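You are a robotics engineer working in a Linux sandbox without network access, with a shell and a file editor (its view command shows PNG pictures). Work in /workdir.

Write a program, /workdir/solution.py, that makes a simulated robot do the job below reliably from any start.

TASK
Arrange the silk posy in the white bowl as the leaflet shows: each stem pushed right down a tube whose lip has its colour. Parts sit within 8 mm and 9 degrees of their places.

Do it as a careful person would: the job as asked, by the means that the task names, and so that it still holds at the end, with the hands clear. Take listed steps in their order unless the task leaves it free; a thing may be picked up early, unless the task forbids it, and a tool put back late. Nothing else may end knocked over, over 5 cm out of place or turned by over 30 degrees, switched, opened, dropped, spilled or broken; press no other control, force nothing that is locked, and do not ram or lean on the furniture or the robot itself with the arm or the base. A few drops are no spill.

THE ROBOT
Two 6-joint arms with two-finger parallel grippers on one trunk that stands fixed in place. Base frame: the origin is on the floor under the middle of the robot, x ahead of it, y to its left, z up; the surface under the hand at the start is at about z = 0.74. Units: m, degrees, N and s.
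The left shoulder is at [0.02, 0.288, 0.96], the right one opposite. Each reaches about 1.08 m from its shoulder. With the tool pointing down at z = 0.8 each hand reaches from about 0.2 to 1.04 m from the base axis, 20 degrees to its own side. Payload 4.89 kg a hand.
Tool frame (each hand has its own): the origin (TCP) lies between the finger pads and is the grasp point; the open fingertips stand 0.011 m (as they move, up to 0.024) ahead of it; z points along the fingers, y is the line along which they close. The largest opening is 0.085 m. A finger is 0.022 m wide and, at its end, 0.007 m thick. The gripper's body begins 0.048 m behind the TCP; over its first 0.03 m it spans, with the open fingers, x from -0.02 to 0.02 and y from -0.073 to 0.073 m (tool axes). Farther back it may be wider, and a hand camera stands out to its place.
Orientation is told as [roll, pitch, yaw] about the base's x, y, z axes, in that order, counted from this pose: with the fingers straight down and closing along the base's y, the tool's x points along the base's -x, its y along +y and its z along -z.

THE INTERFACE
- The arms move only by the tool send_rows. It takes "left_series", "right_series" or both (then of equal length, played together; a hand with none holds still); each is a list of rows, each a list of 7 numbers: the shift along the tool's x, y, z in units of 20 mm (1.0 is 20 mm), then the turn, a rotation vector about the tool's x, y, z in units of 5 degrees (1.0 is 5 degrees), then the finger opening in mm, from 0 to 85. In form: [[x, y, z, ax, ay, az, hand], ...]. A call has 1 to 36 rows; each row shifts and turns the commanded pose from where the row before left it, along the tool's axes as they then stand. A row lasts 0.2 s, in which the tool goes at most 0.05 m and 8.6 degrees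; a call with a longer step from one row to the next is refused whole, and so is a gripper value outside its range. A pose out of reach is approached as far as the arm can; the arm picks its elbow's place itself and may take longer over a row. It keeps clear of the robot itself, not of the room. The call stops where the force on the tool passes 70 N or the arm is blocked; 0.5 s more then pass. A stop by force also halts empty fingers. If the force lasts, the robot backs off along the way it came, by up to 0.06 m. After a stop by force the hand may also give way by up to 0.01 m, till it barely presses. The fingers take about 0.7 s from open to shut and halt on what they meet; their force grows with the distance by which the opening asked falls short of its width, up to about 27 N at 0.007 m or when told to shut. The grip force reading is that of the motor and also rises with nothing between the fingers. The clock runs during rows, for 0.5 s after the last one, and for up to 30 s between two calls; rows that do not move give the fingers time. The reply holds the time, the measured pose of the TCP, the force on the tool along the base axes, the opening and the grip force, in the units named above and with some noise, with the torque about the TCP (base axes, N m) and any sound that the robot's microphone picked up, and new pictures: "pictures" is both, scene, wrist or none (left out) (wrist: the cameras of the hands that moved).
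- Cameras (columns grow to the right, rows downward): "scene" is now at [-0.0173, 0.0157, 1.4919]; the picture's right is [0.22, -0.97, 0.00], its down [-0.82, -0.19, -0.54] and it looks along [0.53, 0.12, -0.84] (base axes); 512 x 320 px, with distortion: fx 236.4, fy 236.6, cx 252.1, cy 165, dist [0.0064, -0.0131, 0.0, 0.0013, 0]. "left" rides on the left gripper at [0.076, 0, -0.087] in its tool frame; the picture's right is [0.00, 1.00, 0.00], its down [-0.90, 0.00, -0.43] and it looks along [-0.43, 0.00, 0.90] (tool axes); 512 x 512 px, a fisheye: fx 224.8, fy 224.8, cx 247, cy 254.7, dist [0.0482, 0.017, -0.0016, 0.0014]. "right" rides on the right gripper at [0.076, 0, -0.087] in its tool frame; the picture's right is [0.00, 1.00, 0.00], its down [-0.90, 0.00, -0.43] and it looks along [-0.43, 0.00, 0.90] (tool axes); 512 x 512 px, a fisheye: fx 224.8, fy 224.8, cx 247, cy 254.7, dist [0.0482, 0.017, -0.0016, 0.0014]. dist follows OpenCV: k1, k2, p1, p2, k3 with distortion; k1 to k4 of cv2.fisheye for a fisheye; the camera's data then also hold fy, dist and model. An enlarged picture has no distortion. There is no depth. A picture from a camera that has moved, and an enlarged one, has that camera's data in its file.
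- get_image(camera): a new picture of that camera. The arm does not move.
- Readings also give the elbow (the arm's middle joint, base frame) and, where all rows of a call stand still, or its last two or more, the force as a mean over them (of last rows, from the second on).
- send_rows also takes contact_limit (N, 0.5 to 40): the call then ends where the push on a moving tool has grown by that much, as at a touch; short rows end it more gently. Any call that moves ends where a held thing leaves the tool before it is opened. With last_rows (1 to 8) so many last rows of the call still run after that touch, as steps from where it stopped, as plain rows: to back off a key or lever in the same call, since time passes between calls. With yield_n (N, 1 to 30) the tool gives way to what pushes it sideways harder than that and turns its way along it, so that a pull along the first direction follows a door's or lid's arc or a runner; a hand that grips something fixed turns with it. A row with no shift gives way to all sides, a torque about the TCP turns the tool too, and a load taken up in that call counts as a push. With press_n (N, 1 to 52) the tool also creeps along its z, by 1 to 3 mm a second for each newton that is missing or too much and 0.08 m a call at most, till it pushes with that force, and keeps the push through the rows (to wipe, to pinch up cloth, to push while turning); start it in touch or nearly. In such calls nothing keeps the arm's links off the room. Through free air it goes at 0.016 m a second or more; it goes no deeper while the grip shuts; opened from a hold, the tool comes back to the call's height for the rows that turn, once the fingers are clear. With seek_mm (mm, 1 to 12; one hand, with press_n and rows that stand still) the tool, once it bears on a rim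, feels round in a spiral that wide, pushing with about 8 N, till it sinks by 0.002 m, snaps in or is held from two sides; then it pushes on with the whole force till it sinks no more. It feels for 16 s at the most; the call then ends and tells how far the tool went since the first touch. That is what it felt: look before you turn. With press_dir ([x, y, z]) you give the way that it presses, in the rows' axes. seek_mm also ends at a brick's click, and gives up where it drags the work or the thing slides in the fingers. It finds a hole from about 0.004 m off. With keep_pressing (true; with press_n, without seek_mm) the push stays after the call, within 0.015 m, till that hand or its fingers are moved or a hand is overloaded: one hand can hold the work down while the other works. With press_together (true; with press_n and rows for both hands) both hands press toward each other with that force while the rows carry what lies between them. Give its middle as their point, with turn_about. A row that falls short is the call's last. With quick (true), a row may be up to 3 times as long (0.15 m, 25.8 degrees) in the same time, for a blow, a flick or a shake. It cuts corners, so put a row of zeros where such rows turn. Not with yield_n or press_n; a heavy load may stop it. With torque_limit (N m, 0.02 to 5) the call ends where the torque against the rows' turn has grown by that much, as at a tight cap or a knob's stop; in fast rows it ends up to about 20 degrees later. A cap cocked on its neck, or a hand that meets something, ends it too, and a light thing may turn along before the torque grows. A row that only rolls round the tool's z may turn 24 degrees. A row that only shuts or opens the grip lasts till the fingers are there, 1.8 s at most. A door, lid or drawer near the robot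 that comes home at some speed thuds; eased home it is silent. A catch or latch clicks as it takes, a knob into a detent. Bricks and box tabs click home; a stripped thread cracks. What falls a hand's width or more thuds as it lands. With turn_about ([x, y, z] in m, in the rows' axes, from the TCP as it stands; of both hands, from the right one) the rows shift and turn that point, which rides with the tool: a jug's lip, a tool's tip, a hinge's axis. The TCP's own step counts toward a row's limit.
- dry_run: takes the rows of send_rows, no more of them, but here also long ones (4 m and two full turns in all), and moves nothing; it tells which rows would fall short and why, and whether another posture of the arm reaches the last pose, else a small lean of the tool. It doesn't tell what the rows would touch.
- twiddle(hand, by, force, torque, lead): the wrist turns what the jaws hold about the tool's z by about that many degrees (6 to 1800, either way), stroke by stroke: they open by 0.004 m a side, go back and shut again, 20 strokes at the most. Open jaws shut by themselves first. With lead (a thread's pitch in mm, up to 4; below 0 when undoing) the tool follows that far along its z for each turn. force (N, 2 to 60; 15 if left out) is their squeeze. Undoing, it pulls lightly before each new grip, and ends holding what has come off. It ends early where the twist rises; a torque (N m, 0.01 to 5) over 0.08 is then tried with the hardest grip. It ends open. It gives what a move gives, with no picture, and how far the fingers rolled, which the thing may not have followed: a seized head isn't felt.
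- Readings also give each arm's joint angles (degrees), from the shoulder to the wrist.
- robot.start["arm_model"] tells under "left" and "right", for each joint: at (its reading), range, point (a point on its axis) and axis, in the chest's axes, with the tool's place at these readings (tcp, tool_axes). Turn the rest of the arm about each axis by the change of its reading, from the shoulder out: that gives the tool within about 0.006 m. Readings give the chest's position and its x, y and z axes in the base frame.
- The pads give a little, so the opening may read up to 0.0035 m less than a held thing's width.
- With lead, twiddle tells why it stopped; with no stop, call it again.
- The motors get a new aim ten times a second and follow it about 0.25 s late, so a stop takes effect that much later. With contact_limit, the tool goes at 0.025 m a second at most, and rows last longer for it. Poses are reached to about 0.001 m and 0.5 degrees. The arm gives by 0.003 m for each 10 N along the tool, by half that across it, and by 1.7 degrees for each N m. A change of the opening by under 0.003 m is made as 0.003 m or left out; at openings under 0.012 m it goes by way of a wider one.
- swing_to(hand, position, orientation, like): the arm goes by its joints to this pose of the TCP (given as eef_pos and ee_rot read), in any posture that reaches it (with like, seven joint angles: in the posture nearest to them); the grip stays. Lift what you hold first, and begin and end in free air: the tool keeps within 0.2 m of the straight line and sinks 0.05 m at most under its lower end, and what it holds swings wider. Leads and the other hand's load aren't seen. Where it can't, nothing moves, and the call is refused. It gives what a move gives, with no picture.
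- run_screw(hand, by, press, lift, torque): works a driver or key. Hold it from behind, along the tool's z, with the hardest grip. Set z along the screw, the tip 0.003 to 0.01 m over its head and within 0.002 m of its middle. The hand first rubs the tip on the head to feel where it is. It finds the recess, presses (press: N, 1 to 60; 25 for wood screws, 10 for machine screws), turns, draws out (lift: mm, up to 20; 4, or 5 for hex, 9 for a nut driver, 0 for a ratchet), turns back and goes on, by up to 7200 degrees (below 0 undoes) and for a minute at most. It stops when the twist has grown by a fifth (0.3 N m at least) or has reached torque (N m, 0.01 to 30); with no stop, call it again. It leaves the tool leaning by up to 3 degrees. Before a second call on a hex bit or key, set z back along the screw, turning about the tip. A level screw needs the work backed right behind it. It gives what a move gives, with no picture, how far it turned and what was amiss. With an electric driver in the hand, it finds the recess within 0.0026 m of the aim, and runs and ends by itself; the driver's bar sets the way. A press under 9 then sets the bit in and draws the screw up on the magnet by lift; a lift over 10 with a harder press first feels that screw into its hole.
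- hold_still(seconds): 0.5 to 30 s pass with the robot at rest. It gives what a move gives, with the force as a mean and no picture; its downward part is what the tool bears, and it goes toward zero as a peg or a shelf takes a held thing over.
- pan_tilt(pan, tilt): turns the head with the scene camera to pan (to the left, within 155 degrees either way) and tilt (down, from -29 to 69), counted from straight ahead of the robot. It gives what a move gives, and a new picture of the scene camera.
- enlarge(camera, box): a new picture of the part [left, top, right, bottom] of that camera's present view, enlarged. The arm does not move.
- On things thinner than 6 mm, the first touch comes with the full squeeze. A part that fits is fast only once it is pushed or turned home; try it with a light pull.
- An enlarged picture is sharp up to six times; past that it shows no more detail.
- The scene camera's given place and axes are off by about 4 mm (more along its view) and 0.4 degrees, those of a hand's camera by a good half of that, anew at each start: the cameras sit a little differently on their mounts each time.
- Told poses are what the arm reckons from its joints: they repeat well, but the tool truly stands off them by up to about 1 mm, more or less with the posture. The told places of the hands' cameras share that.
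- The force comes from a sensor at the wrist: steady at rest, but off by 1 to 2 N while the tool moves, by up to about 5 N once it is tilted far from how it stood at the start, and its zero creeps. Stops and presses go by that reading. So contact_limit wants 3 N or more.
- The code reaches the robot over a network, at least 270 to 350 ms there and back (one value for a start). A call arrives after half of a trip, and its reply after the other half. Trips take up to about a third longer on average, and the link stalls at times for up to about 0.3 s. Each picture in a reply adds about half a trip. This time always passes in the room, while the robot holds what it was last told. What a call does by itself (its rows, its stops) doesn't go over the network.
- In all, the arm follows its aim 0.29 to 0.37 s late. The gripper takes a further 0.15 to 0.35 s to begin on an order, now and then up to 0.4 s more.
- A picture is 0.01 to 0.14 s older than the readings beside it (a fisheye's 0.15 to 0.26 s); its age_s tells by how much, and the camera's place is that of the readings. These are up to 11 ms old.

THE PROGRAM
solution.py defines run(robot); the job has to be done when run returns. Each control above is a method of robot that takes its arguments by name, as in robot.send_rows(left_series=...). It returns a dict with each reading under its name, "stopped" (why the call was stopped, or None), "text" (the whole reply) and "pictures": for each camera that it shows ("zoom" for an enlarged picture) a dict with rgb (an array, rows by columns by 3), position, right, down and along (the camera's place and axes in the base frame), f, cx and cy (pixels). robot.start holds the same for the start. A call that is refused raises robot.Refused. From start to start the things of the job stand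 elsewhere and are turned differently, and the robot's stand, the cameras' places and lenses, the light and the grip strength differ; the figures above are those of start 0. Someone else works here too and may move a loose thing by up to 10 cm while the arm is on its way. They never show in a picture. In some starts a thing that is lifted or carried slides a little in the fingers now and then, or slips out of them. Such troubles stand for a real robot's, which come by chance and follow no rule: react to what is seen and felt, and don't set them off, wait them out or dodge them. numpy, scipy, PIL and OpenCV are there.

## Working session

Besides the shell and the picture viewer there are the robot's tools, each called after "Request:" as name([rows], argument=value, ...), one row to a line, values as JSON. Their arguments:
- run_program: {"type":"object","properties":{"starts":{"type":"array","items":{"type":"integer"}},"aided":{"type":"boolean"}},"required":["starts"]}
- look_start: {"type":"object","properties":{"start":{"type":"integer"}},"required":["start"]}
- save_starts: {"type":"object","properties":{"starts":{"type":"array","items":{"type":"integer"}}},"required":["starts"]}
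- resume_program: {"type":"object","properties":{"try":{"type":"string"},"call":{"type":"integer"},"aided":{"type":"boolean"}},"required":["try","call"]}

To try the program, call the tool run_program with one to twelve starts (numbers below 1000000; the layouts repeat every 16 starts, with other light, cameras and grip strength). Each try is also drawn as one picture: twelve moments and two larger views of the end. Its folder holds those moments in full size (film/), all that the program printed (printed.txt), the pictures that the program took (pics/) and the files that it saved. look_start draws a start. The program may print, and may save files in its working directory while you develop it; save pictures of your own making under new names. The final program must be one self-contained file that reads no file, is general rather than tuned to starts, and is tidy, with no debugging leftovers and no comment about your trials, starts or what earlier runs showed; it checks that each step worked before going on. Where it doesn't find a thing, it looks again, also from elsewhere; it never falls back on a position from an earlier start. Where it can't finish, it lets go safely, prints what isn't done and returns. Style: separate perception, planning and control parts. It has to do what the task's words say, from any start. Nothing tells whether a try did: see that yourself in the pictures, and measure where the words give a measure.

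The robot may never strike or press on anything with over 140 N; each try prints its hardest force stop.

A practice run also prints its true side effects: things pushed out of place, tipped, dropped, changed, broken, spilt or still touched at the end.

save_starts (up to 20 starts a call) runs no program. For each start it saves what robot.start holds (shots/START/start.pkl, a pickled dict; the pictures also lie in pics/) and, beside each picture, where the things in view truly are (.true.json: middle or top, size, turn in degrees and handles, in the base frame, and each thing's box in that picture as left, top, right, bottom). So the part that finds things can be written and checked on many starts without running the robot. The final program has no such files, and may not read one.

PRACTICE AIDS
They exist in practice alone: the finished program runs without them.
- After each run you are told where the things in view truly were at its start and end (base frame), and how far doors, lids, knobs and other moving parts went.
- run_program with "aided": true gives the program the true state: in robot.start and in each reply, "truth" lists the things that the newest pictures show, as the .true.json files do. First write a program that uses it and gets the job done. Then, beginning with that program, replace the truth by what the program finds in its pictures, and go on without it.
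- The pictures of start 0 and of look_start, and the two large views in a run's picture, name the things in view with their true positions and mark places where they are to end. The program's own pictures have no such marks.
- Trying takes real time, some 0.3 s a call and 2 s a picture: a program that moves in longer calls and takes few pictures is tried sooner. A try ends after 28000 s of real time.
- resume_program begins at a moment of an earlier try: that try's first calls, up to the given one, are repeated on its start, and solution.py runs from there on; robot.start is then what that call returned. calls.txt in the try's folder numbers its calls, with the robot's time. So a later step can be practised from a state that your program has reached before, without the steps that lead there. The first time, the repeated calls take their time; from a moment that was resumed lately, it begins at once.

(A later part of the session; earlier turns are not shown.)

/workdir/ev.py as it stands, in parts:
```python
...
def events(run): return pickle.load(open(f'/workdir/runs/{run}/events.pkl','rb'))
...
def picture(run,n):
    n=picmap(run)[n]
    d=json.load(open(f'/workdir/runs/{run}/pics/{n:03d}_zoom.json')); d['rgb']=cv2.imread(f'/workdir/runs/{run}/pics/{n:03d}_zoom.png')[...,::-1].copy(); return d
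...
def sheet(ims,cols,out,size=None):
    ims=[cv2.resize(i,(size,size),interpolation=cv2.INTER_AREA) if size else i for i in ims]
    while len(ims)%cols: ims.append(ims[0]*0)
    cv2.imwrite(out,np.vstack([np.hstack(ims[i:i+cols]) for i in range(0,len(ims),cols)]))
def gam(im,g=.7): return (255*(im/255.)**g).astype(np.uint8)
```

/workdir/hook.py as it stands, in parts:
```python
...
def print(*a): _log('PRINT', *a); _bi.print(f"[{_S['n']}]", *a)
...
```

```bash
cd /workdir && cat src/b_vision.py
```

```text
# =============================================================================
# Perception
# =============================================================================

WOOD = np.array([0.28, -0.32])  # log red/green and log blue/green of the table in white light


def ramp(x, zero, one):
    return np.clip((x - zero) / (one - zero), 0, 1)


@dataclass
class Camera:
    """What has been learnt about one hand camera: its colour cast and its mounting error."""
    cast: np.ndarray = field(default_factory=lambda: np.zeros(2))
    shift: np.ndarray = field(default_factory=lambda: np.zeros(3))
    twist: np.ndarray = field(default_factory=lambda: np.zeros(3))


class View:
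    """An enlarged picture, as maps that tell how well each pixel fits each colour."""

    def __init__(self, picture, camera):
        self.camera = camera
        self.told_place = np.array(picture["position"], float)
        self.told_axes = np.array([picture[k] for k in ("right", "down", "along")], float).T
        self.focal, self.middle = picture["f"], np.array([picture["cx"], picture["cy"]])
        self.remount()
        smooth = cv2.GaussianBlur(picture["rgb"].astype(np.float32), (0, 0), 0.8)
        red, light, blue = cv2.split(np.log(smooth + 4))
        a, b = red - light - float(camera.cast[0]), blue - light - float(camera.cast[1])
        unclipped = ramp(smooth.max(-1), 245, 225)
        crimson = ramp(a - 1.2 * b, 0.65, 0.95) * ramp(a, 0.6, 0.9) * ramp(b, -0.35, -0.15)
        self.maps = dict(
            light=light, warm=a, cold=b, front=np.full_like(light, 2.0),
            green=ramp(-a - 0.35 * b, 0.04, 0.4) * unclipped,
            lime=ramp(-a, 0.2, 0.38),
            purple=ramp(np.minimum(b - 0.2, b - 0.8 * a), 0, 0.2),
            pink=ramp(a, 0.3, 0.42) * ramp(b, -0.03, 0.12) * ramp(b - 0.6 * a, 0.05, -0.05) * (1 - crimson),
            red=crimson,
            cream=ramp(a, 0.17, 0.12) * np.maximum(
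                ramp(a, -0.03, 0.01) * ramp(b, -0.04, -0.08) * ramp(b, -0.36, -0.26), 1 - unclipped),
            white=ramp(np.hypot(a, b), 0.18, 0.09) * ramp(light - float(np.median(light)), -0.3, 0.1),
            wood=ramp(a, 0.12, 0.18) * ramp(a, 0.55, 0.45) * ramp(b, -0.08, -0.16))
        self.maps["stick"] = cv2.GaussianBlur(cv2.dilate(self.maps["green"], np.ones((5, 5))), (0, 0), 1.5)

    def remount(self):
        self.place = self.told_place + self.told_axes @ self.camera.shift
        self.axes = self.told_axes @ Rotation.from_rotvec(self.camera.twist).as_matrix()

    def project(self, points):
        local = (points - self.place) @ self.axes
        return local[..., :2] * (self.focal / np.maximum(local[..., 2:], 1e-3)) + self.middle

    def shows(self, points, border=0):
        return np.all(np.abs(self.project(points) - 255.5) < 255.5 - border, -1)

    def sample(self, colour, points):
        """The map's value where the points appear; NaN outside the picture."""
        pixels = self.project(points).astype(np.float32).reshape(-1, 2)
        count = len(pixels)
        pixels = np.resize(pixels, (count // 512 + 1, 512, 2))
        values = cv2.remap(self.maps[colour], pixels, None, cv2.INTER_LINEAR, borderValue=np.nan)
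        return values.ravel()[:count].reshape(points.shape[:-1])

    def depth(self, points):
        return (points - self.place) @ self.axes[:, 2]

    def cover(self, corners, depth):
        """Notes that what lies deeper than that is hidden inside the outline of those corners."""
        mask = np.zeros((512, 512), np.uint8)
        cv2.fillConvexPoly(mask, cv2.convexHull(np.round(self.project(corners)).astype(np.int32)), 1)
        np.minimum(self.maps["front"], depth, out=self.maps["front"], where=mask > 0)

    def cover_with_hand(self, tool, gap):
        for box in hand_boxes(gap):
            corners = carried(tool, grid(*box.T).reshape(-1, 3))
            if self.depth(corners).min() > 0.02:
                self.cover(corners, self.depth(corners).min())

    def cover_with_heads(self, stems):
        around = heading(np.arange(0, 360, 30)) @ self.axes.T
        for centre, radius in zip(*spheres_of(stems)):
            if radius > 0.005 and self.depth(centre) > 0.04 and self.shows(centre, -60):
                self.cover(centre + around * (radius + 0.002), self.depth(centre) + 0.02)

    def is_covered(self, points):
        return self.sample("front", points) < self.depth(points)

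    def level_with(self, points, height):
        """Where the lines of sight to the points cross that height."""
        rays = points - self.place
        return self.place + rays * ((height - self.place[2]) / np.minimum(rays[..., 2:], -1e-6))


def pooled(values, default=0.0):
    """The mean over the views that have a value."""
    values = np.asarray(values)
    seen = np.isfinite(values).sum(0)
    return np.where(seen > 0, np.nansum(values, 0) / np.maximum(seen, 1), default)


def evidence(views, colour, points, default=0.0):
    return pooled([view.sample(colour, points) for view in views], default)


def colour_cast(pictures):
    """The colour cast of the camera that took these pictures, from the wood of the table."""
    views = [View(picture, Camera()) for picture in pictures]
    table = grid(np.arange(0.36, 0.72, 0.005), np.arange(-0.38, 0.68, 0.005), [TABLE])
    return np.array([np.nanmedian([view.sample(tint, table) for view in views]) for tint in ("warm", "cold")]) - WOOD


def maximise(score, start, spread, rounds=10, samples=150):
    """Cross-entropy search: the best parameters near the start, and their score."""
    mean, cover = np.array(start, float), np.diag(np.square(spread))
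    for _ in range(rounds):
        trials = RANDOM.multivariate_normal(mean, cover, samples, method="cholesky")
        best = trials[np.argsort(-score(trials))[:samples // 8]]
        cover = 0.25 * cover + 0.75 * (best - mean).T @ (best - mean) / len(best)
        mean = best.mean(0)
    return mean, float(score(mean[None])[0])


def placed_points(poses, points):
    """The points (in a thing's own axes) for each row x, y, yaw of the poses."""
    along, across = heading(poses[:, 2])[:, None], heading(poses[:, 2] + 90)[:, None]
    origin = np.column_stack([poses[:, :2], np.zeros(len(poses))])[:, None]
    return origin + points[:, :1] * along + points[:, 1:2] * across + points[:, 2:] * UP


# ----- the bowl --------------------------------------------------------------

def search_bowl(views):
    """The bowl's rough place, from its white rim round green foam and then from its lips."""
    step = 0.003
    cells = grid(np.arange(0.25, 0.9, step), np.arange(-0.45, 0.75, step), [BOWL_RIM])[:, :, 0]
    radius = length(grid(np.arange(-30, 31), np.arange(-30, 31))) * step
    rim, foam = np.abs(radius - 0.078) < 0.003, radius < 0.07
    fit = (cv2.filter2D(evidence(views, "white", cells), -1, rim / rim.sum())
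           * cv2.filter2D(evidence(views, "green", cells), -1, foam / foam.sum()))
    x, y, _ = cells.reshape(-1, 3)[fit.argmax()]
    upright = Bowl(0, 0, 0)
    rings = {kind.lip: np.vstack([upright.tube(i)[0] + 0.005 * heading(np.arange(0, 360, 60))
                                  for i, (k, _) in enumerate(TUBES) if k is kind]) for kind in KINDS}

    def score(poses):
        return sum(evidence(views, lip, placed_points(poses, ring)).mean(1) for lip, ring in rings.items())

    near = np.arange(-0.009, 0.01, 0.003)
    poses = grid(x + near, y + near, np.arange(-45, 45, 3)).reshape(-1, 3)
    return Bowl(*maximise(score, poses[score(poses).argmax()], [0.002, 0.002, 2], 5, 80)[0])


def sight_lips(view, bowl):
    """For each lip that shows clearly: its tube, and the ray to its middle in the camera's axes."""
    shifts = grid(*[np.arange(-0.005, 0.0051, 0.0005)] * 2).reshape(-1, 2)
    around = heading(np.arange(0, 360, 22.5))[:, :2]
    sightings = []
    for index, (kind, _) in enumerate(TUBES):
        top, axis = bowl.tube(index)
        middle = top - axis * LIP_HEIGHT / 2
        if not view.shows(middle, 15) or view.is_covered(middle):
            continue
        plane = frame(middle - view.place, view.axes[:, 0])[:, :2].T
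        outward = around @ plane
        rise = (outward @ axis)[:, None]
        outline = middle + LIP_RADIUS * unit(outward - rise * axis) + np.sign(rise) * axis * LIP_HEIGHT / 2
        outline = outline + (shifts @ plane)[:, None]
        fit = np.nan_to_num(view.sample(kind.lip, outline - 0.001 * outward)
                            - view.sample(kind.lip, outline + 0.001 * outward)).mean(1)
        if fit.max() > 0.4:
            weight = np.maximum(fit - 0.75 * fit.max(), 0)
            seen = middle + weight @ shifts @ plane / weight.sum()
            sightings.append((view, index, unit((seen - view.place) @ view.axes)))
    return sightings


def lip_misses(sightings, bowl):
    """By how many millimetres each ray misses its lip."""
    middles = bowl.lips()
    local = np.array([(middles[index] - view.place) @ view.axes for view, index, _ in sightings])
    return 1000 * np.cross(local, np.array([ray for _, _, ray in sightings]))


def refine_bowl(views, bowl):
    """The bowl fitted to the lips near where they are expected, or None if they are not there."""
    expected = np.array([bowl.x, bowl.y, bowl.yaw])

    def misses(values):
        return np.append(lip_misses(sightings, Bowl(*values)), 0.2 * (values - expected) * [1000, 1000, 1])

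    for _ in range(2):
        sightings = [s for view in views for s in sight_lips(view, bowl)]
        if len(sightings) < 2:
            return None
        bowl = Bowl(*least_squares(misses, expected, x_scale=[0.001, 0.001, 1], loss="soft_l1", f_scale=0.3).x)
    agree = length(lip_misses(sightings, bowl)) < 1.2
    return bowl if agree.sum() >= 2 and agree.mean() >= 0.5 else None


def calibrate(views, cameras, bowl):
    """Finds the mounting errors of the cameras together with the bowl's place, which it returns."""
    likely = np.repeat([0.003, np.radians(0.3)], 3)

    def misses(values):
        for camera, error in zip(cameras, values[3:].reshape(-1, 6) * likely):
            camera.shift, camera.twist = error[:3], error[3:]
        for view in views:
            view.remount()
        return np.concatenate([lip_misses(sightings, Bowl(*values[:3])).ravel(), 0.5 * values[3:]])

    values = np.concatenate([[bowl.x, bowl.y, bowl.yaw], np.zeros(6 * len(cameras))])
    for _ in range(3):
        sightings = [s for view in views for s in sight_lips(view, Bowl(*values[:3]))]
        if len(sightings) < len(TUBES):
            return None
        values = least_squares(misses, values, x_scale="jac", loss="soft_l1", f_scale=0.7).x
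        misses(values)
    return Bowl(*values[:3])


# ----- the blocks and the leaflet --------------------------------------------

CELL = 0.004
CELLS = grid(np.arange(0.16, 0.96, CELL), np.arange(-0.56, 0.84, CELL), [TABLE])[:, :, 0]


def search_rectangles(image, half, count):
    """The poses of the rectangles of that size that stand out most brightly in an image over CELLS."""
    reach = np.arange(-60, 61) * CELL
    yaws, fits = np.arange(-45, 45, 3), []
    for yaw in yaws:
        edge = np.max(np.abs(grid(reach, reach) @ turn(UP, yaw)[:2, :2]) - half, -1)
        inside, outside = np.abs(edge + 0.007) < 0.005, np.abs(edge - 0.007) < 0.005
        fits.append(cv2.filter2D(image, -1, inside / inside.sum() - outside / outside.sum()))
    fits, poses = np.array(fits), []
    for _ in range(count):
        k, i, j = np.unravel_index(fits.argmax(), fits.shape)
        poses.append(np.array([*CELLS[i, j, :2], yaws[k]]))
        fits[:, length(CELLS - CELLS[i, j]) < 2 * min(half)] = -np.inf
    return poses


def edge_fit(views, colour, poses, inside, outside):
    """For each pose, the share of an outline across which the colour's map steps down."""
    inside, outside = placed_points(poses, inside), placed_points(poses, outside)
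    steps = [np.clip((view.sample(colour, inside) - view.sample(colour, outside)) / 0.3, -0.3, 1) for view in views]
    return pooled(steps).mean(1)


def block_fit(views, poses):
    side = grid([1.0], np.linspace(-0.9, 0.9, 12), [0.0]).reshape(-1, 3)
    square = np.vstack([side @ turn(UP, a) for a in (0, 90, 180, 270)])
    return edge_fit(views, "light", poses, *[square * (BLOCK_HALF + d) + UP * BLOCK_TOP for d in (-0.002, 0.002)])


def find_blocks(views):
    cells = CELLS + UP * (BLOCK_TOP - TABLE)
    image = evidence(views, "light", cells, 4.0)
    wood = ndimage.uniform_filter(evidence(views, "wood", cells), 45)
    blocks = []
    for pose in search_rectangles(image, (BLOCK_HALF, BLOCK_HALF), 8):
        pose, fit = maximise(lambda poses: block_fit(views, poses), pose, [0.003, 0.003, 2], 8, 80)
        if fit > 0.65 and wood[cell_of(pose)] > 0.4:
            blocks.append(Placed(*pose))
    return blocks


def cell_of(points):
    index = np.round((points[..., :2] - CELLS[0, 0, :2]) / CELL).astype(int)
    return tuple(np.moveaxis(np.clip(index, 0, np.array(CELLS.shape[:2]) - 1), -1, 0))


def find_leaflet(views):
    slope = np.cross(Y, LEAFLET_FACE)

    def outline(inset):
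        half = LEAFLET_WIDTH / 2 - inset
        foot = [slope * inset + Y * half * t for t in np.linspace(-0.98, 0.98, 20)]
        sides = [slope * t + Y * half * side for side in (-1, 1) for t in np.linspace(0.01, 0.08, 6)]
        return np.array(foot + sides) + UP * TABLE

    paper = evidence(views, "white", CELLS) * (CELLS[..., 0] > 0.5)
    pose = search_rectangles(paper, (0.06, LEAFLET_WIDTH / 2), 1)[0]
    pose[:2] -= 0.06 * heading(pose[2])[:2]
    for inset, spread in ((0.012, [0.02, 0.02, 4]), (0.004, [0.005, 0.008, 1])):
        inside, outside = outline(inset), outline(-inset)
        pose, fit = maximise(lambda poses: edge_fit(views, "white", poses, inside, outside), pose, spread)
    return Placed(*pose) if fit > 0.5 else None


# ----- the stems -------------------------------------------------------------

def hidden(view, points, scene):
    """Whether something hides the points or, for points on the table, the bowl or the leaflet is behind them."""
    result = view.is_covered(points)
    if scene is None:
        return result
    result |= length((view.level_with(points, BOWL_RIM) - scene.bowl.centre)[..., :2]) < BOWL_RADIUS + 0.002
    if scene.leaflet:
        eye = scene.leaflet.local(view.place)
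        rays = scene.leaflet.local(points) - eye
        hit = eye - rays * (eye @ LEAFLET_FACE / np.minimum(rays @ LEAFLET_FACE, -1e-6))[..., None]
        result |= (np.abs(hit[..., 1]) < LEAFLET_WIDTH / 2 + 0.003) & (hit[..., 2] > -0.002)
    low = points[..., 2] < BLOCK_TOP
    at_top = view.level_with(points[low], BLOCK_TOP)
    for block in scene.blocks:
        result[low] |= np.abs(block.local(at_top)[:, :2]).max(-1) < BLOCK_HALF
    return result


class Template:
    """Probes in and round a stem's image: each has a place on the stem and offsets across and along
    that image. The stick and its tip ought to be green, the head of its own colour, and the probes
    just outside of them not."""
    WEIGHTS = np.array([0.5, -0.45, 0.12, -0.12, 0.38, -0.2])
    STICK_FIRST = WEIGHTS * [1, 1, 1, 1, 0.25, 0.25]
    UNSEEN = np.array([0.3, 0.3, 0.7, 0.1, 0.3, 0.3])

    def __init__(self, kind):
        def row(places, across=(0.0,)):
            return grid(places, across, [0.0]).reshape(-1, 3)

        def ring(radius, bearings):
            return np.column_stack([np.full(len(bearings), kind.head), radius * heading(bearings)[:, [1, 0]]])

        stick, end = np.linspace(0.004, kind.bare, 12), np.array([0.001, 0.0025, 0.005])
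        groups = [row(stick, [-0.0015, 0.0015]), row(stick, [-0.0035, 0.0035]), row(end), row(-end)]
        if kind is LEAF:
            groups += [row(np.linspace(0.078, 0.108, 5), [-0.007, 0, 0.007]), ring(0.031, np.arange(-120, 121, 30))]
        elif kind is LAVENDER:
            groups += [row(np.linspace(0.073, 0.116, 6), [-0.003, 0.003]),
                       np.vstack([row([0.085, 0.105], [-0.011, 0.011]),
                                  grid([0.073], [-0.002, 0.002], [-0.008]).reshape(-1, 3),
                                  grid([0.116], [-0.002, 0.002], [0.008]).reshape(-1, 3)])]
        else:
            groups += [ring(0.011, np.arange(0, 360, 40)), ring(kind.width / 2 + 0.003, np.arange(0, 360, 30))]
        self.kind, self.probes = kind, np.vstack(groups)
        self.member = np.repeat(np.eye(len(groups)), [len(group) for group in groups], 0)
        self.on_stick = self.member[:, :4].any(1)

    def points(self, view, tips, axes):
        sight = unit(tips + axes * self.kind.length / 2 - view.place)
        across = unit(np.cross(axes, sight))
        return tips[:, None] + self.probes @ np.stack([axes, across, np.cross(sight, across)], 1)

    def usable(self, view, stem, scene):
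        """The probes that neither the scene nor the stem's own head hides."""
        points = self.points(view, stem.tip[None], stem.axis[None])[0]
        beside_head = length(np.cross(stem.head - view.place, unit(points - view.place))) > 0.5 * self.kind.width
        return (beside_head | ~self.on_stick) & ~hidden(view, points, scene)

    def fit(self, views, usable, tips, axes):
        """For each stem, the mean evidence in each group of probes."""
        doubt = 0.15 * self.member.sum(0)
        total, count, split = np.tile(doubt * self.UNSEEN, (len(tips), 1)), doubt, self.on_stick.sum()
        for view, mask in zip(views, usable):
            points = self.points(view, tips, axes)
            values = np.hstack([view.sample("green", points[:, :split]), view.sample(self.kind.colour, points[:, split:])])
            seen = np.isfinite(values) & mask
            total, count = total + np.where(seen, values, 0) @ self.member, count + seen @ self.member
        return total / count


TEMPLATES = {kind: Template(kind) for kind in KINDS}


def refine_stem(views, stem, scene=None, spread=0.003, rounds=10, weights=Template.WEIGHTS):
    """The stem moved to where it fits the views best."""
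    template = TEMPLATES[stem.kind]
    views = [view for view in views if view.shows(stem.at(np.array([0, 0.5, 1]) * stem.kind.length)).any()]
    usable = [template.usable(view, stem, scene) for view in views]
    heights = (-np.inf, np.inf)
    if scene and scene.table[cell_of(stem.tip)]:
        heights = (TABLE, HOLE_BOTTOM) if stem.is_upright else (TABLE + STICK_RADIUS, np.inf)
    sideways = frame(stem.axis, np.roll(stem.axis, 1) + [0.1, 0.2, -0.3]).T

    def poses(shifts):
        tips = stem.tip + shifts[:, :3] @ sideways
        tips[:, 2] = np.clip(tips[:, 2], *heights)
        return tips, unit(stem.head + shifts[:, [3, 4, 2]] @ sideways - tips)

    def fits(shifts):
        return template.fit(views, usable, *poses(shifts))

    best = maximise(lambda shifts: fits(shifts) @ weights, np.zeros(5), np.full(5, spread), rounds, 120)[0][None]
    tips, axes = poses(best)
    return Stem(stem.kind, tips[0], axes[0], float(fits(best)[0] @ Template.WEIGHTS))


def measure_stem(views, stem, scene):
    """A loose stem as it lies near where it is expected, or None."""
    tries = [refine_stem(views, stem, scene, spread) for spread in (0.003, 0.006, 0.012)]
    if max(each.score for each in tries) < 0.62:
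        others = [other for other in scene.loose if other is not stem] + scene.posy()
        nearby = find_stems(views, scene, length(CELLS - stem.head * [1, 1, 0] - TABLE * UP) < 0.08, [stem.kind])
        tries += [each for each in nearby if not is_ghost(views, each, others)]
    best = max(tries, key=lambda each: each.score - 2 * length(each.head - stem.head))
    best = refine_stem(views, best, scene, 0.0015, 10, Template.STICK_FIRST)
    return best if best.score > 0.38 else None


def measure_held(views, stem):
    """A stem in a hand as it is near where it is expected, or None."""
    tries = [refine_stem(views, stem, None, spread, 12, Template.STICK_FIRST) for spread in (0.002, 0.005, 0.012)]
    best = max(tries, key=lambda each: each.score - 2 * length(each.head - stem.head))
    best = refine_stem(views, best, None, 0.0015, 12, Template.STICK_FIRST)
    return best if best.score > 0.3 else None


def has_shifted(view, stem):
    return False


def is_seated(views, stem):
    """Whether the views show a stem of that kind in that place."""
    template, seen = TEMPLATES[stem.kind], refine_stem(views, stem, None, 0.002, 6)
    head = template.fit(views, [template.usable(view, seen, None) for view in views], seen.tip[None], seen.axis[None])[0, 4]
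    aside = [length(np.cross(seen.head - stem.head, unit(stem.head - view.place))) for view in views]
    return head > 0.55 and np.mean(aside) < 0.007


def find_table(views):
    """The cells of the table top."""
    wood = evidence(views, "wood", CELLS) > 0.5
    rows, columns = (ndimage.binary_fill_holes(wood.mean(axis) > 0.6 * wood.mean(axis).max()) for axis in (1, 0))
    return np.outer(rows, columns)


def find_clutter(views, scene):
    """Places at the back of the table where something bigger than a flower stands."""
    behind = ndimage.binary_erosion(scene.table.any(0), iterations=5) & (CELLS[..., 0] > scene.bowl.x + 0.16)
    if scene.leaflet:
        behind &= np.abs(scene.leaflet.local(CELLS)[..., 1]) > LEAFLET_WIDTH / 2 + 0.06
    covered = behind & (evidence(views, "wood", CELLS, 1.0) < 0.25)
    return CELLS[::5, ::5][ndimage.binary_opening(covered, np.ones((9, 13)), border_value=1)[::5, ::5]]


def head_candidates(views, scene, region, kinds):
    """Kinds and places that have the head's colour, over the head's size, in all views."""
    heights = np.arange(0.75, 0.89, 0.01)
    points = CELLS[region] + UP * (heights[:, None, None] - TABLE)
    clear = [view.shows(points) for view in views]
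    for view, mask in zip(views, clear):
        mask[mask] = ~hidden(view, points[mask], scene)
    seen = np.sum(clear, 0)
    for kind in kinds:
        total = np.zeros(seen.shape)
        for view, mask in zip(views, clear):
            total[mask] += np.nan_to_num(view.sample(kind.colour, points[mask]))
        volume = np.zeros((len(heights), *region.shape))
        volume[:, region] = total / (seen + 0.5)
        size = 2 * int(0.3 * kind.width / CELL) + 1
        volume = ndimage.uniform_filter(volume, (1, size, size)) - 0.7 * ndimage.uniform_filter(volume, (1, 21, 21))
        for _ in range(3 * kind.count + 3):
            k, i, j = np.unravel_index(volume.argmax(), volume.shape)
            if volume[k, i, j] < 0.3:
                break
            yield kind, CELLS[i, j] + UP * (heights[k] - TABLE)
            volume[max(k - 3, 0):k + 4, length(CELLS - CELLS[i, j]) < 0.02] = 0


def stems_from_head(views, kind, head, scene):
    """The stems that fit best with their head near that place."""
    rise = np.linspace(-0.5, 1, 3000)
    axes = heading(np.arange(len(rise)) * 137.508) * np.sqrt(1 - rise ** 2)[:, None] + UP * rise[:, None]
    axes = axes[head[2] - rise * kind.head > TABLE - 0.03]
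    points = head - axes[:, None] * (kind.head - np.linspace(0.005, kind.bare, 8))[:, None]
    fit = pooled([np.where(hidden(view, points, scene), np.nan, view.sample("stick", points)) for view in views], 0.3).mean(1)
    guesses = []
    while len(guesses) < 3 and fit.max() > 0.4:
        axis = axes[fit.argmax()]
        guesses.append(Stem(kind, head - axis * kind.head, axis))
        fit[angle_between(axes, axis) < 25] = 0
    if head[2] > TABLE + 0.6 * kind.head:
        guesses.append(Stem(kind, np.append(head[:2], HOLE_BOTTOM), UP))
    return [refine_stem(views, guess, scene, 0.004, 7) for guess in guesses]


def is_supported(stem, scene):
    """Whether a stem can rest like that: lying, leaning on something low, or standing at a block."""
    if stem.is_upright:
        return any(np.abs(block.local(stem.tip)[:2]).max() < BLOCK_HALF + 0.015 for block in scene.blocks)
    return TABLE - 0.03 < stem.tip[2] < BLOCK_TOP + 0.015 and stem.head[2] < 0.83


def is_ghost(views, stem, others):
    """Whether nearly all of the stem's image belongs to the other stems."""
    if not others:
        return False
    centres, radii = spheres_of(others)
    points = stem.at(np.linspace(0, stem.kind.length, 20))
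    taken = []
    for view in views:
        miss = length(np.cross((centres - view.place)[:, None], unit(points - view.place)))
        taken.append(np.where(view.shows(points), np.any(miss < radii[:, None] + 0.002, 0), np.nan))
    return pooled(taken, 1).mean() > 0.7 or any(length(stem.head - other.head) < 0.012 for other in others)


def find_stems(views, scene, region, kinds=KINDS):
    """The loose stems over that region of the table, the clearest first."""
    found = []
    for kind, head in head_candidates(views, scene, region, kinds):
        found += stems_from_head([view for view in views if view.shows(head)], kind, head, scene)
    found = [refine_stem(views, stem, scene, 0.002) for stem in found if stem.score > 0.3]
    stems = []
    for stem in sorted(found, key=lambda stem: -stem.score):
        if stem.score > 0.3 and is_supported(stem, scene) and not is_ghost(views, stem, stems + scene.posy()):
            stems.append(stem)
    return stems
```

```bash
cd /workdir && cat hook.py ev.py dev.py build.py all.sh t10.py
```

```text
# ---- dev hook ----
import pickle as _pk, time as _time, traceback as _tb, builtins as _bi
_LOG = open('dev.txt', 'w', buffering=1); _EV = []; _S = dict(t=0, n=0, pic=None, truth=[], F=None)
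def _log(*a): _bi.print(f"[{_S['n']:4d} {_S['t']:6.1f}]", *a, file=_LOG)
def print(*a): _log('PRINT', *a); _bi.print(f"[{_S['n']}]", *a)
def _st(x): return x and (KINDS.index(x.kind), x.tip.copy(), x.axis.copy(), x.score)
def _state(f):
    sc = f.scene
    return dict(bowl=sc.bowl and vars(sc.bowl).copy(), leaflet=sc.leaflet and vars(sc.leaflet).copy(), blocks=[vars(b).copy() for b in sc.blocks], loose=[_st(x) for x in sc.loose], filled=set(sc.filled),
                arms=[dict(pose=a.pose, opening=a.opening, asked=a.asked, held=_st(a.held), cam=vars(a.camera).copy()) for a in f.arms])
class _Robot:
    def __init__(s, r): s.r = r; s.start = r.start; s.Refused = r.Refused
    def __getattr__(s, k):
        def call(**kw):
            rep = getattr(s.r, k)(**kw); _S['n'] += 1; _S['t'] = rep.get('t', _S['t']); _S['rep'] = rep
            if rep.get('stopped') and 'as much as was asked' not in rep['stopped']: _log('   stop:', rep['stopped'][:200])
            for w in ('short', 'sound', 'microphone', 'thud'):
                if w in rep['text'][:rep['text'].find('truth')]: i = rep['text'].find(w); _log('   TEXT', rep['text'][max(0, i - 60):i + 160].replace('\n', ' ')); break
            if k == 'enlarge': _S['truth'] = rep.get('truth', [])
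            return rep
        return call
def _mm(v): return np.round(np.array(v) * 1000, 1).tolist()
def _hold(h):
    sl = np.degrees(np.arctan2(-h.axis[0], -h.axis[2])); pl = place_held(h)
    return f'pl {pl*1000:.1f} sl {sl:.1f} side {np.degrees(np.arcsin(h.axis[1])):.1f} at {_mm(h.at(pl))} score {h.score:.2f}'
def _true(x):
    c = x.at(x.kind.length / 2); ts = [np.array(t['centre']) - c for t in _S['truth'] if t['name'] == x.kind.name]
    e = min(ts, key=length, default=None)
    return '' if e is None or length(e) > .04 else f'truth-me {_mm(e)} along {e@x.axis*1000:.1f}'
def _wrap(cls, name, before=None, after=None):
    old = getattr(cls, name) if cls else globals()[name]
    def new(*a, **k):
        c = before(*a, **k) if before else None
        r = old(*a, **k)
        if after: after(r, c, *a, **k)
        return r
    setattr(cls, name, new) if cls else globals().__setitem__(name, new)
def _save(): _pk.dump(_EV, open('events.pkl', 'wb'))
def _ev(tag, **k): _EV.append(dict(tag=tag, n=_S['n'], state=_state(_S['F']), truth=_S['truth'], **k))
def _look(r, c, f, arm, *a): r.n = _S['n']; r.side = arm.side; _ev('look', side=arm.side)
_wrap(Florist, 'look', None, _look)
def _stock(r, c, f):
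    sc = f.scene; _log('STOCK', np.round(list(vars(sc.bowl).values()), 4), 'blocks', len(sc.blocks), *[f'{x.kind.name[:4]} {x.score:.2f}' for x in sc.loose]); _ev('stock', table=sc.table, clutter=sc.clutter)
_wrap(Florist, 'take_stock', None, _stock)
_wrap(None, 'measure_stem', None, lambda r, c, v, x, sc: (_log('  stem', x.kind.name, x.head.round(3), 'NONE' if r is None else f'score {r.score:.2f} dtip {_mm(r.tip-x.tip)} dhead {_mm(r.head-x.head)} z {_mm([r.tip[2]-TABLE, r.head[2]-TABLE])} {_true(r)}'), _ev('stem', views=[w.n for w in v], before=_st(x), after=_st(r))))
_wrap(None, 'measure_held', None, lambda r, c, v, x: (_log('  held', 'NONE' if r is None else f'score {r.score:.2f} dtip {_mm(r.tip-x.tip)} dhead {_mm(r.head-x.head)} {_true(r)}'), _ev('held', views=[w.n for w in v], before=_st(x), after=_st(r))))
_wrap(Florist, 'measure_hold', None, lambda r, c, f, a: _log('  hold', a.side, _hold(a.held), 'gap', a.opening))
_wrap(Florist, 'grip', lambda f, g: _log('GRIP', g.arm.side, g.stem.kind.name, g.stem.head.round(3), _hold(g.stem.moved(np.linalg.inv(g.pose))), f'gap {g.gap} cost {g.cost:.1f} tilt {tilt(g.pose):.0f}'), lambda r, c, f, g: _log('  got', r, g.arm.opening))
def _tipe(a, g):
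    if not a.held: return ''
    e = a.load.tip - a.held.moved(g).tip; ax = a.load.axis; return f'tip off {length(np.cross(e, ax))*1000:.1f}'
_wrap(Arm, 'touches', None, lambda r, c, a, g, *x, **k: _log('  feel', a.side, r, f'left {a.distance_to(g)*1000:.1f}', _tipe(a, g), _S['rep'][a.side + '_contact_force'], a.opening))
_wrap(Arm, 'move', None, lambda r, c, a, g, *x: x == (0.003,) and _log('  pre', _tipe(a, g)))
_wrap(None, 'has_shifted', None, lambda r, c, v, x: (_log('  shifted', r, _true(x)), _ev('shift', views=[v.n], stem=_st(x))))
_wrap(None, 'is_seated', None, lambda r, c, v, x: (r or _log('  NOT SEATED', x.kind.name, len(v), _true(x)), _ev('seated', views=[w.n for w in v], stem=_st(x), ok=r)))
_wrap(None, 'refine_bowl', None, lambda r, c, v, b: _log('  bowl', r and (_mm([r.x - b.x, r.y - b.y]), round(float(r.yaw - b.yaw), 1)), [len(sight_lips(w, r or b)) for w in v]))
_wrap(None, 'plan_insertion', None, lambda r, c, a, h, sc: a.held is h and _log('INSERT', a.side, r and (r[0], int(r[1]))))
_wrap(Florist, 'insert', None, lambda r, c, f, a: (_log('  inserted', r, len(f.scene.filled)), _ev('insert', ok=r), _save()))
_wrap(Florist, 'put_down', lambda f, a: _log('PUT DOWN', a.side))
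def run(robot):
    t0 = _time.time(); f = _S['F'] = Florist(_Robot(robot))
    try: _bi.print('done', f.arrange()); f.withdraw()
    except Exception: _log(_tb.format_exc()); _bi.print('CRASH', _tb.format_exc()[-300:])
    _ev('end'); _save(); _bi.print('filled', len(f.scene.filled), 't', _S['t'], 'real', round(_time.time() - t0), 'cpu', round(_time.process_time()))
from dev import *
import json
def events(run): return pickle.load(open(f'/workdir/runs/{run}/events.pkl','rb'))
@cache
def picmap(run):
    import os
    calls=[int(l.split()[0]) for l in open(f'/workdir/runs/{run}/calls.txt') if 'enlarge' in l]
    pics=sorted(int(f.split('_')[0]) for f in os.listdir(f'/workdir/runs/{run}/pics') if f.endswith('zoom.png'))
    assert len(calls)==len(pics),(len(calls),len(pics))
    return dict(zip(calls,pics))
def picture(run,n):
    n=picmap(run)[n]
    d=json.load(open(f'/workdir/runs/{run}/pics/{n:03d}_zoom.json')); d['rgb']=cv2.imread(f'/workdir/runs/{run}/pics/{n:03d}_zoom.png')[...,::-1].copy(); return d
def st_(x): return x and Stem(KINDS[x[0]],x[1],x[2],x[3])
def view_of(run,e):
    a=e['state']['arms'][e['side']=='right']; p=picture(run,e['n']); v=View(p,Camera(**a['cam'])); v.rgb=p['rgb']; v.n=e['n']; v.side=e['side']
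    for b in e['state']['arms']: v.cover_with_hand(b['pose'],b['opening'])
    if e['state']['filled']: v.cover_with_heads([Bowl(**e['state']['bowl']).seated(i) for i in e['state']['filled']])
    return v
def sheet(ims,cols,out,size=None):
    ims=[cv2.resize(i,(size,size),interpolation=cv2.INTER_AREA) if size else i for i in ims]
    while len(ims)%cols: ims.append(ims[0]*0)
    cv2.imwrite(out,np.vstack([np.hstack(ims[i:i+cols]) for i in range(0,len(ims),cols)]))
def gam(im,g=.7): return (255*(im/255.)**g).astype(np.uint8)
import glob,pickle,time,sys
for f in sorted(glob.glob('/workdir/src/[a-d]_*.py')): exec(compile(open(f).read(),f,'exec'))
def load(s):
    log=pickle.load(open(f'/workdir/data/survey{s}.pkl','rb')); cams={k:Camera() for k in ('left','right')}
    for k in cams: cams[k].cast=colour_cast([r['pictures']['zoom'] for n,r in log if n=='survey' and r['side']==k])
    V={'survey':[],'calib':[]}
    for n,r in log:
        v=View(r['pictures']['zoom'],cams[r['side']]); v.rgb=r['pictures']['zoom']['rgb']; v.side=r['side']; V[n].append(v)
    truth={}
    for n,r in log:
        for t in r['truth']: truth[(t['name'],tuple(t['centre']))]=t
    return V['survey'],V['calib'],cams,list(truth.values())
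def loadc(s):
    S,C,cams,T=load(s); b,c,_=pickle.load(open('/workdir/data/calib.pkl','rb'))[s]
    for k in cams: cams[k].shift,cams[k].twist=c[k]
    for v in S+C: v.remount()
    return S,C,Bowl(**b),T
COL={LEAF:(0,255,0),LAVENDER:(255,0,200),CREAM:(0,255,255),PINK:(255,160,255),RED:(0,0,255)}
def draw(v,stems,scale=1):
    im=cv2.resize(v.rgb[...,::-1],None,fx=scale,fy=scale,interpolation=cv2.INTER_CUBIC)
    for st in stems:
        uv=np.round(((v.project(st.at(np.array([0,st.kind.bare,st.kind.head,st.kind.length])))+.5)*scale-.5)*16).astype(int)
        if np.abs(uv).max()>3e4*scale: continue
        cv2.line(im,tuple(uv[0]),tuple(uv[3]),COL[st.kind],1,cv2.LINE_AA,4)
        for p in uv: cv2.circle(im,tuple(p),24,(255,255,255),-1,cv2.LINE_AA,4)
        cv2.putText(im,f'{st.score:.2f}',tuple(uv[2]//16+[8,-8]),0,.4,(255,255,0))
    return im
def scene_of(s):
    d=pickle.load(open(f'/workdir/data/scene{s}.pkl','rb'))
    sc=Scene(Bowl(**d['bowl']),Placed(**d['leaflet']),[Placed(**b) for b in d['blocks']],[Stem(KINDS[k],t,a,c) for k,t,a,c in d['stems']])
    sc.table=d["table"]; sc.clutter=d.get("clutter")
    return sc,d
def topmap(sc,wood=None,k=600):
    W,H=int(1.4*k),int(.8*k); px=lambda p:(int((.84-p[1])*k),int((.96-p[0])*k))
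    im=np.zeros((H,W,3),np.uint8)
    if wood is not None: im[:]=cv2.resize((wood[::-1,::-1]*70).astype(np.uint8),(W,H))[...,None]
    for b in sc.blocks: cv2.polylines(im,[np.array([px(b.centre+heading(b.yaw+45+a)*BLOCK_HALF*2**.5) for a in (0,90,180,270)])],True,(80,160,220))
    cv2.circle(im,px(sc.bowl.centre),int(k*BOWL_RADIUS),(255,255,255))
    l=sc.leaflet; cv2.line(im,px(l.centre+heading(l.yaw+90)*.213),px(l.centre-heading(l.yaw+90)*.213),(255,255,255))
    for st in sc.loose+[sc.bowl.seated(i) for i in sc.filled]:
        for c,r in zip(*st.spheres()): cv2.circle(im,px(c),max(1,int(r*k)),COL[st.kind],1)
        if st.tip[2]>.756 or (st.head[2]>.772 and not st.is_upright): cv2.putText(im,f'{(st.tip[2]-TABLE)*1000:.0f}/{(st.head[2]-TABLE)*1000:.0f}',px(st.head),0,.35,(255,255,0))
    return im
class FakeArm:
    def __init__(s,st,side):
        s.side=side; s.kinematics=Kinematics(st['arm_model'][side],np.array(st['chest position'])); s.gap=.085; s.held=None
        s.rest=pose(frame(-UP,-X),[.42,.62 if side=='left' else -.5,1.08]); s.pose=s.rest
def arms_of(s):
    st=pickle.load(open(f'/workdir/shots/{s}/start.pkl','rb')); A=[FakeArm(st,k) for k in ('left','right')]; A[0].mate,A[1].mate=A[1],A[0]; return A
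import glob,sys
text=''.join(open(f).read() for f in sorted(glob.glob('/workdir/src/[a-d]_*.py')))
for extra in sys.argv[1:]: text+=open(extra).read()
open('/workdir/solution.py','w').write(text); compile(text,'s','exec'); print(len(text.splitlines()),'lines')
python3 $1 0 1 2 3 4 5 6 7 > o1.txt 2>&1 & python3 $1 8 9 10 11 12 13 14 15 > o2.txt 2>&1; wait; cat o1.txt o2.txt
from dev import *
import dev
def desc(g):
    h=g.stem.moved(np.linalg.inv(g.pose)); sl=np.degrees(np.arctan2(-h.axis[0],-h.axis[2])); pl=-h.tip[0]/h.axis[0]; d=h.tip[2]+pl*h.axis[2]
    return f'{"H" if is_by_head(h) else "s"} cost {g.cost:.1f} pl {pl*1000:.0f} sl {sl:.0f} d {d*1000:.1f} gap {g.gap*1000:.0f} tilt {tilt(g.pose):.0f} lift {angle_between(g.lift,UP):.0f}'
def sim(s,verbose=False):
    sc,d=scene_of(s); A=arms_of(s); t0=time.time(); worst=0; tl=[]
    def other(a): return A[1-A.index(a)]
    def go(a,goal,tag):
        o=other(a); w=plan_way(a,goal,Obstacles(sc,sc.posy()+sc.loose+([o.held.moved(o.pose)] if o.held else []),body_of(o,o.pose)))
        if w is None: pickle.dump((a.side,a.pose,a.gap,a.held and (KINDS.index(a.held.kind),a.held.tip,a.held.axis),goal,sc.filled,[(KINDS.index(x.kind),x.tip,x.axis) for x in sc.loose]),open(f'/tmp/way{s}.pkl','wb'))
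        if w is None: print(s,'  NO WAY',tag,a.side,a.pose[:3,3].round(2),goal[:3,3].round(2))
        elif verbose and len(w)>1: print('    way',tag,len(w))
        a.pose=goal
    for n in range(26):
        if not sc.next_kind(): break
        t1=time.time(); g=plan_job(A,sc); worst=max(worst,time.time()-t1)
        if g is None: print(s,'  STUCK',sc.next_kind().name,[x.head.round(3) for x in sc.loose if x.kind is sc.next_kind()]); break
        a=g.arm; b=other(a); st=g.stem; aside=st.kind is not sc.next_kind() or (st.kind is LEAF and not is_ready(st.moved(np.linalg.inv(g.pose))))
        if verbose or aside or g.cost>6: print(s,'aside' if aside else 'take',st.kind.name,st.head.round(3),a.side,desc(g))
        go(b,b.rest,'park'); a.gap=g.gap; go(a,backed(g.pose,APPROACH),'pick')
        a.held=st.moved(np.linalg.inv(g.pose)); sc.loose.remove(st); a.pose=shifted(g.pose,g.lift*LIFT); a.gap=st.kind.width if is_by_head(a.held) else .004
        if not aside:
            m=plan_meeting(a,sc)
            if m is None: print(s,'  NO MEETING',desc(g)); aside=True
            else:
                go(a,m[0],'meet'); b.gap=WIDE; go(b,m[1],'view')
                if verbose: print('    meet',a.held.moved(a.pose).head.round(2),tilt(m).round())
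                if not is_ready(a.held):
                    t=plan_take(a,sc)
                    if t is None: print(s,'  NO TAKE',desc(g)); aside=True
                    else:
                        b.gap=t.gap; go(b,backed(t.pose,APPROACH),'take'); b.pose=t.pose; b.held=t.stem.moved(np.linalg.inv(t.pose)); b.gap=st.kind.width; a.held=None; a.pose=backed(a.pose,.09); a.gap=WIDE; a,b=b,a
                go(b,b.rest,'park2')
        if not aside:
            p=plan_insertion(a,a.held,sc)
            if p is None: print(s,'  NO INSERT',a.side,sc.free_tubes(st.kind),desc(g)); aside=True
            else:
                se=sc.bowl.seated(p[0]); P=tool_poses(a.held,se,np.array([p[1]]))[0]; go(a,shifted(P,se.axis*(TUBE_DEPTH+HOVER)+UP*.04),'insert'); tl.append(int(tilt(P)))
                if verbose: print('    insert',a.side,p,tilt(P).round(),Obstacles(sc,sc.posy()+sc.loose).room_for_hand(P,st.kind.width+RELEASE,APPROACH).round(4),a.kinematics.slack(P).round())
                a.pose=backed(P,APPROACH); a.held=None; sc.filled.add(p[0])
        if aside:
            t1=time.time(); P=plan_put_down(a,sc); worst=max(worst,time.time()-t1)
            if P is None: print(s,'  NO PUT DOWN'); break
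            go(a,shifted(P,UP*APPROACH),'down'); x=a.held.moved(P); print(s,'   put at',x.head.round(3),x.tip.round(3),tilt(P).round()); x.tip[2]=TABLE+STICK_RADIUS; sc.loose.append(x); a.held=None; a.pose=backed(P,APPROACH)
    print(s,'filled',len(sc.filled),'time',round(time.time()-t0),'worst',round(worst,1),'tilts',*tl)
if __name__=='__main__':
    for s in map(int,sys.argv[1:]): sim(s,len(sys.argv)==2)
```

```bash
cd /workdir && ls runs | tail -20; ls runs/012_start15 runs/012_start15/film; sed -n 1,60p runs/012_start15/dev.txt | cut -c1-220; sed -n 72,92p runs/012_start15/calls.txt | cut -c1-200
```

```text
007_start10
007_start11
007_start12
007_start13
007_start14
007_start15
007_start8
007_start9
008_start5
009_start4
009_start5
010_start4
011_start4
011_start5
012_start0
012_start11
012_start14
012_start15
012_start3
012_start6
runs/012_start15:
calls.txt
dev.txt
events.pkl
film
film.png
pics
printed.txt
solution.py

runs/012_start15/film:
00_0s.png
01_22s.png
02_43s.png
03_99s.png
04_128s.png
05_166s.png
06_209s.png
07_265s.png
08_332s.png
09_463s.png
10_574s.png
11_694s.png
[  43   79.8]   bowl ([-0.2, -0.4], -0.0) [0, 7, 11, 17, 4, 0, 0, 0, 11, 15, 0, 0]
[  43   79.8] STOCK [0.5838 0.2165 3.4206] blocks 2 leaf 0.67 leaf 0.62 leaf 0.62 leaf 0.60 lave 0.53 lave 0.51 lave 0.48 lave 0.48 crea 0.71 crea 0.71 crea 0.70 crea 0.65 pink 0.71 pink 0.66 pink 0.61 pink 0.60 red  0.7
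[  49   98.8]   stem leaf sprig [0.701 0.351 0.761] score 0.81 dtip [-2.1, -0.4, 0.0] dhead [-1.4, -0.5, -3.6] z [2.3, 17.4] truth-me [0.6, 2.7, -2.0] along 0.0
[  49   98.8] GRIP left leaf sprig [0.7   0.351 0.757] pl 51.7 sl 64.0 side 0.0 at [-3.3, 0.0, 18.9] score 0.60 gap 0.02 cost 0.9 tilt 17
[  52  108.8]   feel left False left 0.6  [0.7, -0.7, -0.8] 0.0199
[  53  110.7]   got True 0.0046
[  54  113.5]   feel left False left 0.5 tip off 0.6 [1.0, -0.5, -2.0] 0.0046
[  59  123.8]   held score 0.75 dtip [-0.2, 2.3, -2.0] dhead [1.6, 0.9, -3.0] truth-me [-0.3, -3.0, 0.6] along 2.2
[  59  123.8]   hold left pl 55.2 sl 64.0 side 1.7 at [-3.3, 0.8, 18.9] score 0.75 gap 0.0046
[  60  128.2] INSERT left (1, 180)
[  62  135.8]   bowl ([0.4, -0.9], -0.0) [14]
[  63  135.8]   shifted False truth-me [-1.2, 3.5, 0.7] along 2.7
[  64  139.7]   feel left False left 0.3 tip off 0.4 [-0.1, 1.5, -1.1] 0.0046
[  65  141.7]   pre tip off 0.4
[  66  145.9]   feel left False left 1.0 tip off 0.7 [2.2, 2.3, -0.7] 0.0046
[  68  150.6]   feel left True left 2.4 tip off 0.2 [-0.1, 1.6, -1.8] 0.0046
[  69  150.6]   shifted False truth-me [-1.7, 3.2, 0.9] along 2.6
[  72  155.8]   inserted True 1
[  80  171.6]   stem leaf sprig [0.556 0.711 0.759] score 0.80 dtip [1.0, -2.2, 0.0] dhead [0.8, -2.0, -1.0] z [2.3, 17.9] truth-me [-2.1, -0.9, -2.3] along -0.5
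[  80  171.6] GRIP left leaf sprig [0.557 0.709 0.758] pl 51.7 sl 64.0 side 0.0 at [-3.3, 0.0, 18.9] score 0.62 gap 0.02 cost 0.8 tilt 17
[  83  180.2]   feel left False left 0.7  [-0.1, -0.8, 0.3] 0.0199
[  86  186.4]   got False 0.0199
[  86  186.4] PRINT Looking again: the left hand has not got the leaf sprig.
[ 111  222.0]   bowl ([-0.0, -0.3], -0.2) [0, 8, 11, 17, 3, 0, 0, 1, 11, 15, 0, 0]
[ 111  222.0] STOCK [0.5838 0.2165 3.5395] blocks 2 leaf 0.68 leaf 0.62 lave 0.53 lave 0.51 lave 0.48 lave 0.48 crea 0.71 crea 0.71 crea 0.70 crea 0.65 pink 0.71 pink 0.66 pink 0.62 pink 0.60 red  0.71
[ 117  238.7]   stem leaf sprig [0.291 0.142 0.76 ] score 0.90 dtip [0.9, 0.6, 0.5] dhead [0.8, 2.2, -2.9] z [2.8, 17.3] truth-me [1.1, 1.5, -1.1] along -0.7
[ 117  238.7] GRIP right leaf sprig [0.292 0.145 0.757] pl 51.7 sl 64.0 side -0.0 at [-3.3, -0.0, 18.9] score 0.68 gap 0.02 cost 0.9 tilt 17
[ 120  249.0]   feel right False left 0.7  [0.2, 1.0, 0.0] 0.0199
[ 121  251.2]   got True 0.0046
[ 122  254.0]   feel right False left 0.5 tip off 0.3 [0.6, 1.0, -0.7] 0.0046
[ 128  265.1]   held score 0.76 dtip [-0.6, -0.2, -0.2] dhead [-2.2, -0.3, -0.1] truth-me [2.2, 2.0, -2.0] along 0.2
[ 128  265.1]   hold right pl 52.6 sl 64.5 side 0.7 at [-3.8, 1.5, 19.9] score 0.76 gap 0.0046
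[ 129  270.2] INSERT right (0, 180)
[ 131  275.2]   bowl ([-0.3, 0.7], -0.3) [14]
[ 132  275.2]   shifted False truth-me [0.8, -4.2, -1.3] along -0.7
[ 133  278.9]   feel right False left 0.1 tip off 0.4 [0.3, 1.3, 0.0] 0.0046
[ 134  280.7]   pre tip off 0.9
[ 136  284.0]   feel right True left 24.9 tip off 0.9 [1.5, 2.3, 0.0] 0.0046
[ 138  287.8]   inserted False 1
[ 142  296.9]   held score 0.77 dtip [5.2, -4.4, 3.7] dhead [-4.0, 2.1, -5.9] truth-me [1.7, 1.6, -2.5] along -0.1
[ 142  296.9]   hold right pl 52.8 sl 73.4 side 0.4 at [-2.7, 0.9, 21.0] score 0.77 gap 0.0046
[ 143  302.0] INSERT right (0, 180)
[ 145  307.1]   bowl ([0.1, 0.2], 0.0) [12]
[ 146  307.1]   shifted False truth-me [1.5, -4.3, -1.0] along -0.1
[ 147  310.8]   feel right False left 0.2 tip off 0.2 [0.5, 1.2, 0.0] 0.0046
[ 148  312.6]   pre tip off 0.4
[ 149  316.8]   feel right False left 1.1 tip off 0.4 [0.5, 0.9, -0.2] 0.0046
[ 151  320.8]   feel right True left 5.5 tip off 0.3 [1.2, 1.0, -0.2] 0.0046
[ 152  320.8]   shifted False truth-me [0.9, -4.1, -1.4] along -0.7
[ 155  326.0]   inserted True 2
[ 162  342.6]   stem leaf sprig [0.559 0.031 0.758] score 0.76 dtip [-0.6, 0.5, -0.1] dhead [-0.1, -0.3, 0.3] z [2.3, 17.8] truth-me [-1.0, 1.6, -2.3] along -0.2
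[ 162  342.6]   stem cream rose [0.612 0.069 0.758] score 0.83 dtip [0.6, 0.1, 0.0] dhead [0.2, -0.1, 0.4] z [2.3, 18.9] truth-me [0.1, -1.3, -0.7] along -1.3
[ 162  342.6] GRIP left leaf sprig [0.559 0.031 0.758] pl 51.7 sl 64.0 side 0.0 at [-3.3, 0.0, 18.9] score 0.62 gap 0.02 cost 0.8 tilt 17
[ 165  351.9]   feel left False left 0.7  [1.1, -1.2, -0.1] 0.0199
[ 166  353.9]   got True 0.0046
[ 167  356.6]   feel left False left 0.7 tip off 0.5 [0.5, -1.9, -1.1] 0.0046
[ 172  367.7]   held score 0.75 dtip [-0.3, 2.4, -2.2] dhead [2.2, 0.1, -3.8] truth-me [-1.3, -3.0, 1.5] along 3.0
[ 172  367.7]   hold left pl 54.7 sl 64.3 side 2.1 at [-3.5, 1.3, 19.5] score 0.75 gap 0.0046
[ 173  372.1] INSERT left (3, 180)
[ 175  374.6]   bowl ([0.9, -0.8], 0.3) [13]
72 156.1 s enlarge
73 159.4 s send_rows
74 163.9 s send_rows
75 166.1 s send_rows
76 166.4 s enlarge
77 169.1 s send_rows
78 169.4 s enlarge
79 171.6 s send_rows
80 171.8 s enlarge
81 175.3 s send_rows
82 176.7 s send_rows
83 180.2 s send_rows
84 182.2 s send_rows
85 184.2 s send_rows
86 186.4 s send_rows
87 190.3 s send_rows
88 190.6 s enlarge
89 193.0 s send_rows
90 193.3 s enlarge
91 195.6 s send_rows
92 195.9 s enlarge
```

```bash
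cd /workdir && export OMP_NUM_THREADS=1 && cat runs/012_start15/printed.txt | head -30 | cut -c1-300; python3 - <<'E'
from ev import *
run='012_start15'
ims=[gam(picture(run,n)['rgb'][...,::-1]) for n in (76,78,80,88,90,98)]
sheet(ims,3,'v/a.png',480)
E=events(run)
for e in E:
    if e['tag']=='look' and 76<=e['n']<=112:
        print(e['n'],[(t['name'],t['centre']) for t in e['truth'] if 'leaf s' in t['name']])
E
```

```text
[86] Looking again: the left hand has not got the leaf sprig.
[185] Looking again: no leaf sprig is to be had.
[210] Looking again: no leaf sprig is to be had.
[236] Looking again: no leaf sprig is to be had.
[262] Looking again: no leaf sprig is to be had.
[288] Looking again: no leaf sprig is to be had.
[314] Looking again: no leaf sprig is to be had.
[340] Looking again: no leaf sprig is to be had.
[366] Looking again: no leaf sprig is to be had.
done False
filled 3 t 694.1 real 567 cpu 65
76 [('leaf sprig', [0.577, 0.298, 0.836]), ('leaf sprig', [0.325, 0.135, 0.751]), ('leaf sprig', [0.565, 0.676, 0.75]), ('leaf sprig', [0.531, 0.012, 0.75])]
78 [('leaf sprig', [0.577, 0.298, 0.836]), ('leaf sprig', [0.325, 0.135, 0.751]), ('leaf sprig', [0.565, 0.676, 0.75]), ('leaf sprig', [0.531, 0.012, 0.75])]
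80 [('leaf sprig', [0.577, 0.298, 0.836]), ('leaf sprig', [0.325, 0.135, 0.751]), ('leaf sprig', [0.565, 0.676, 0.75]), ('leaf sprig', [0.531, 0.012, 0.75])]
```

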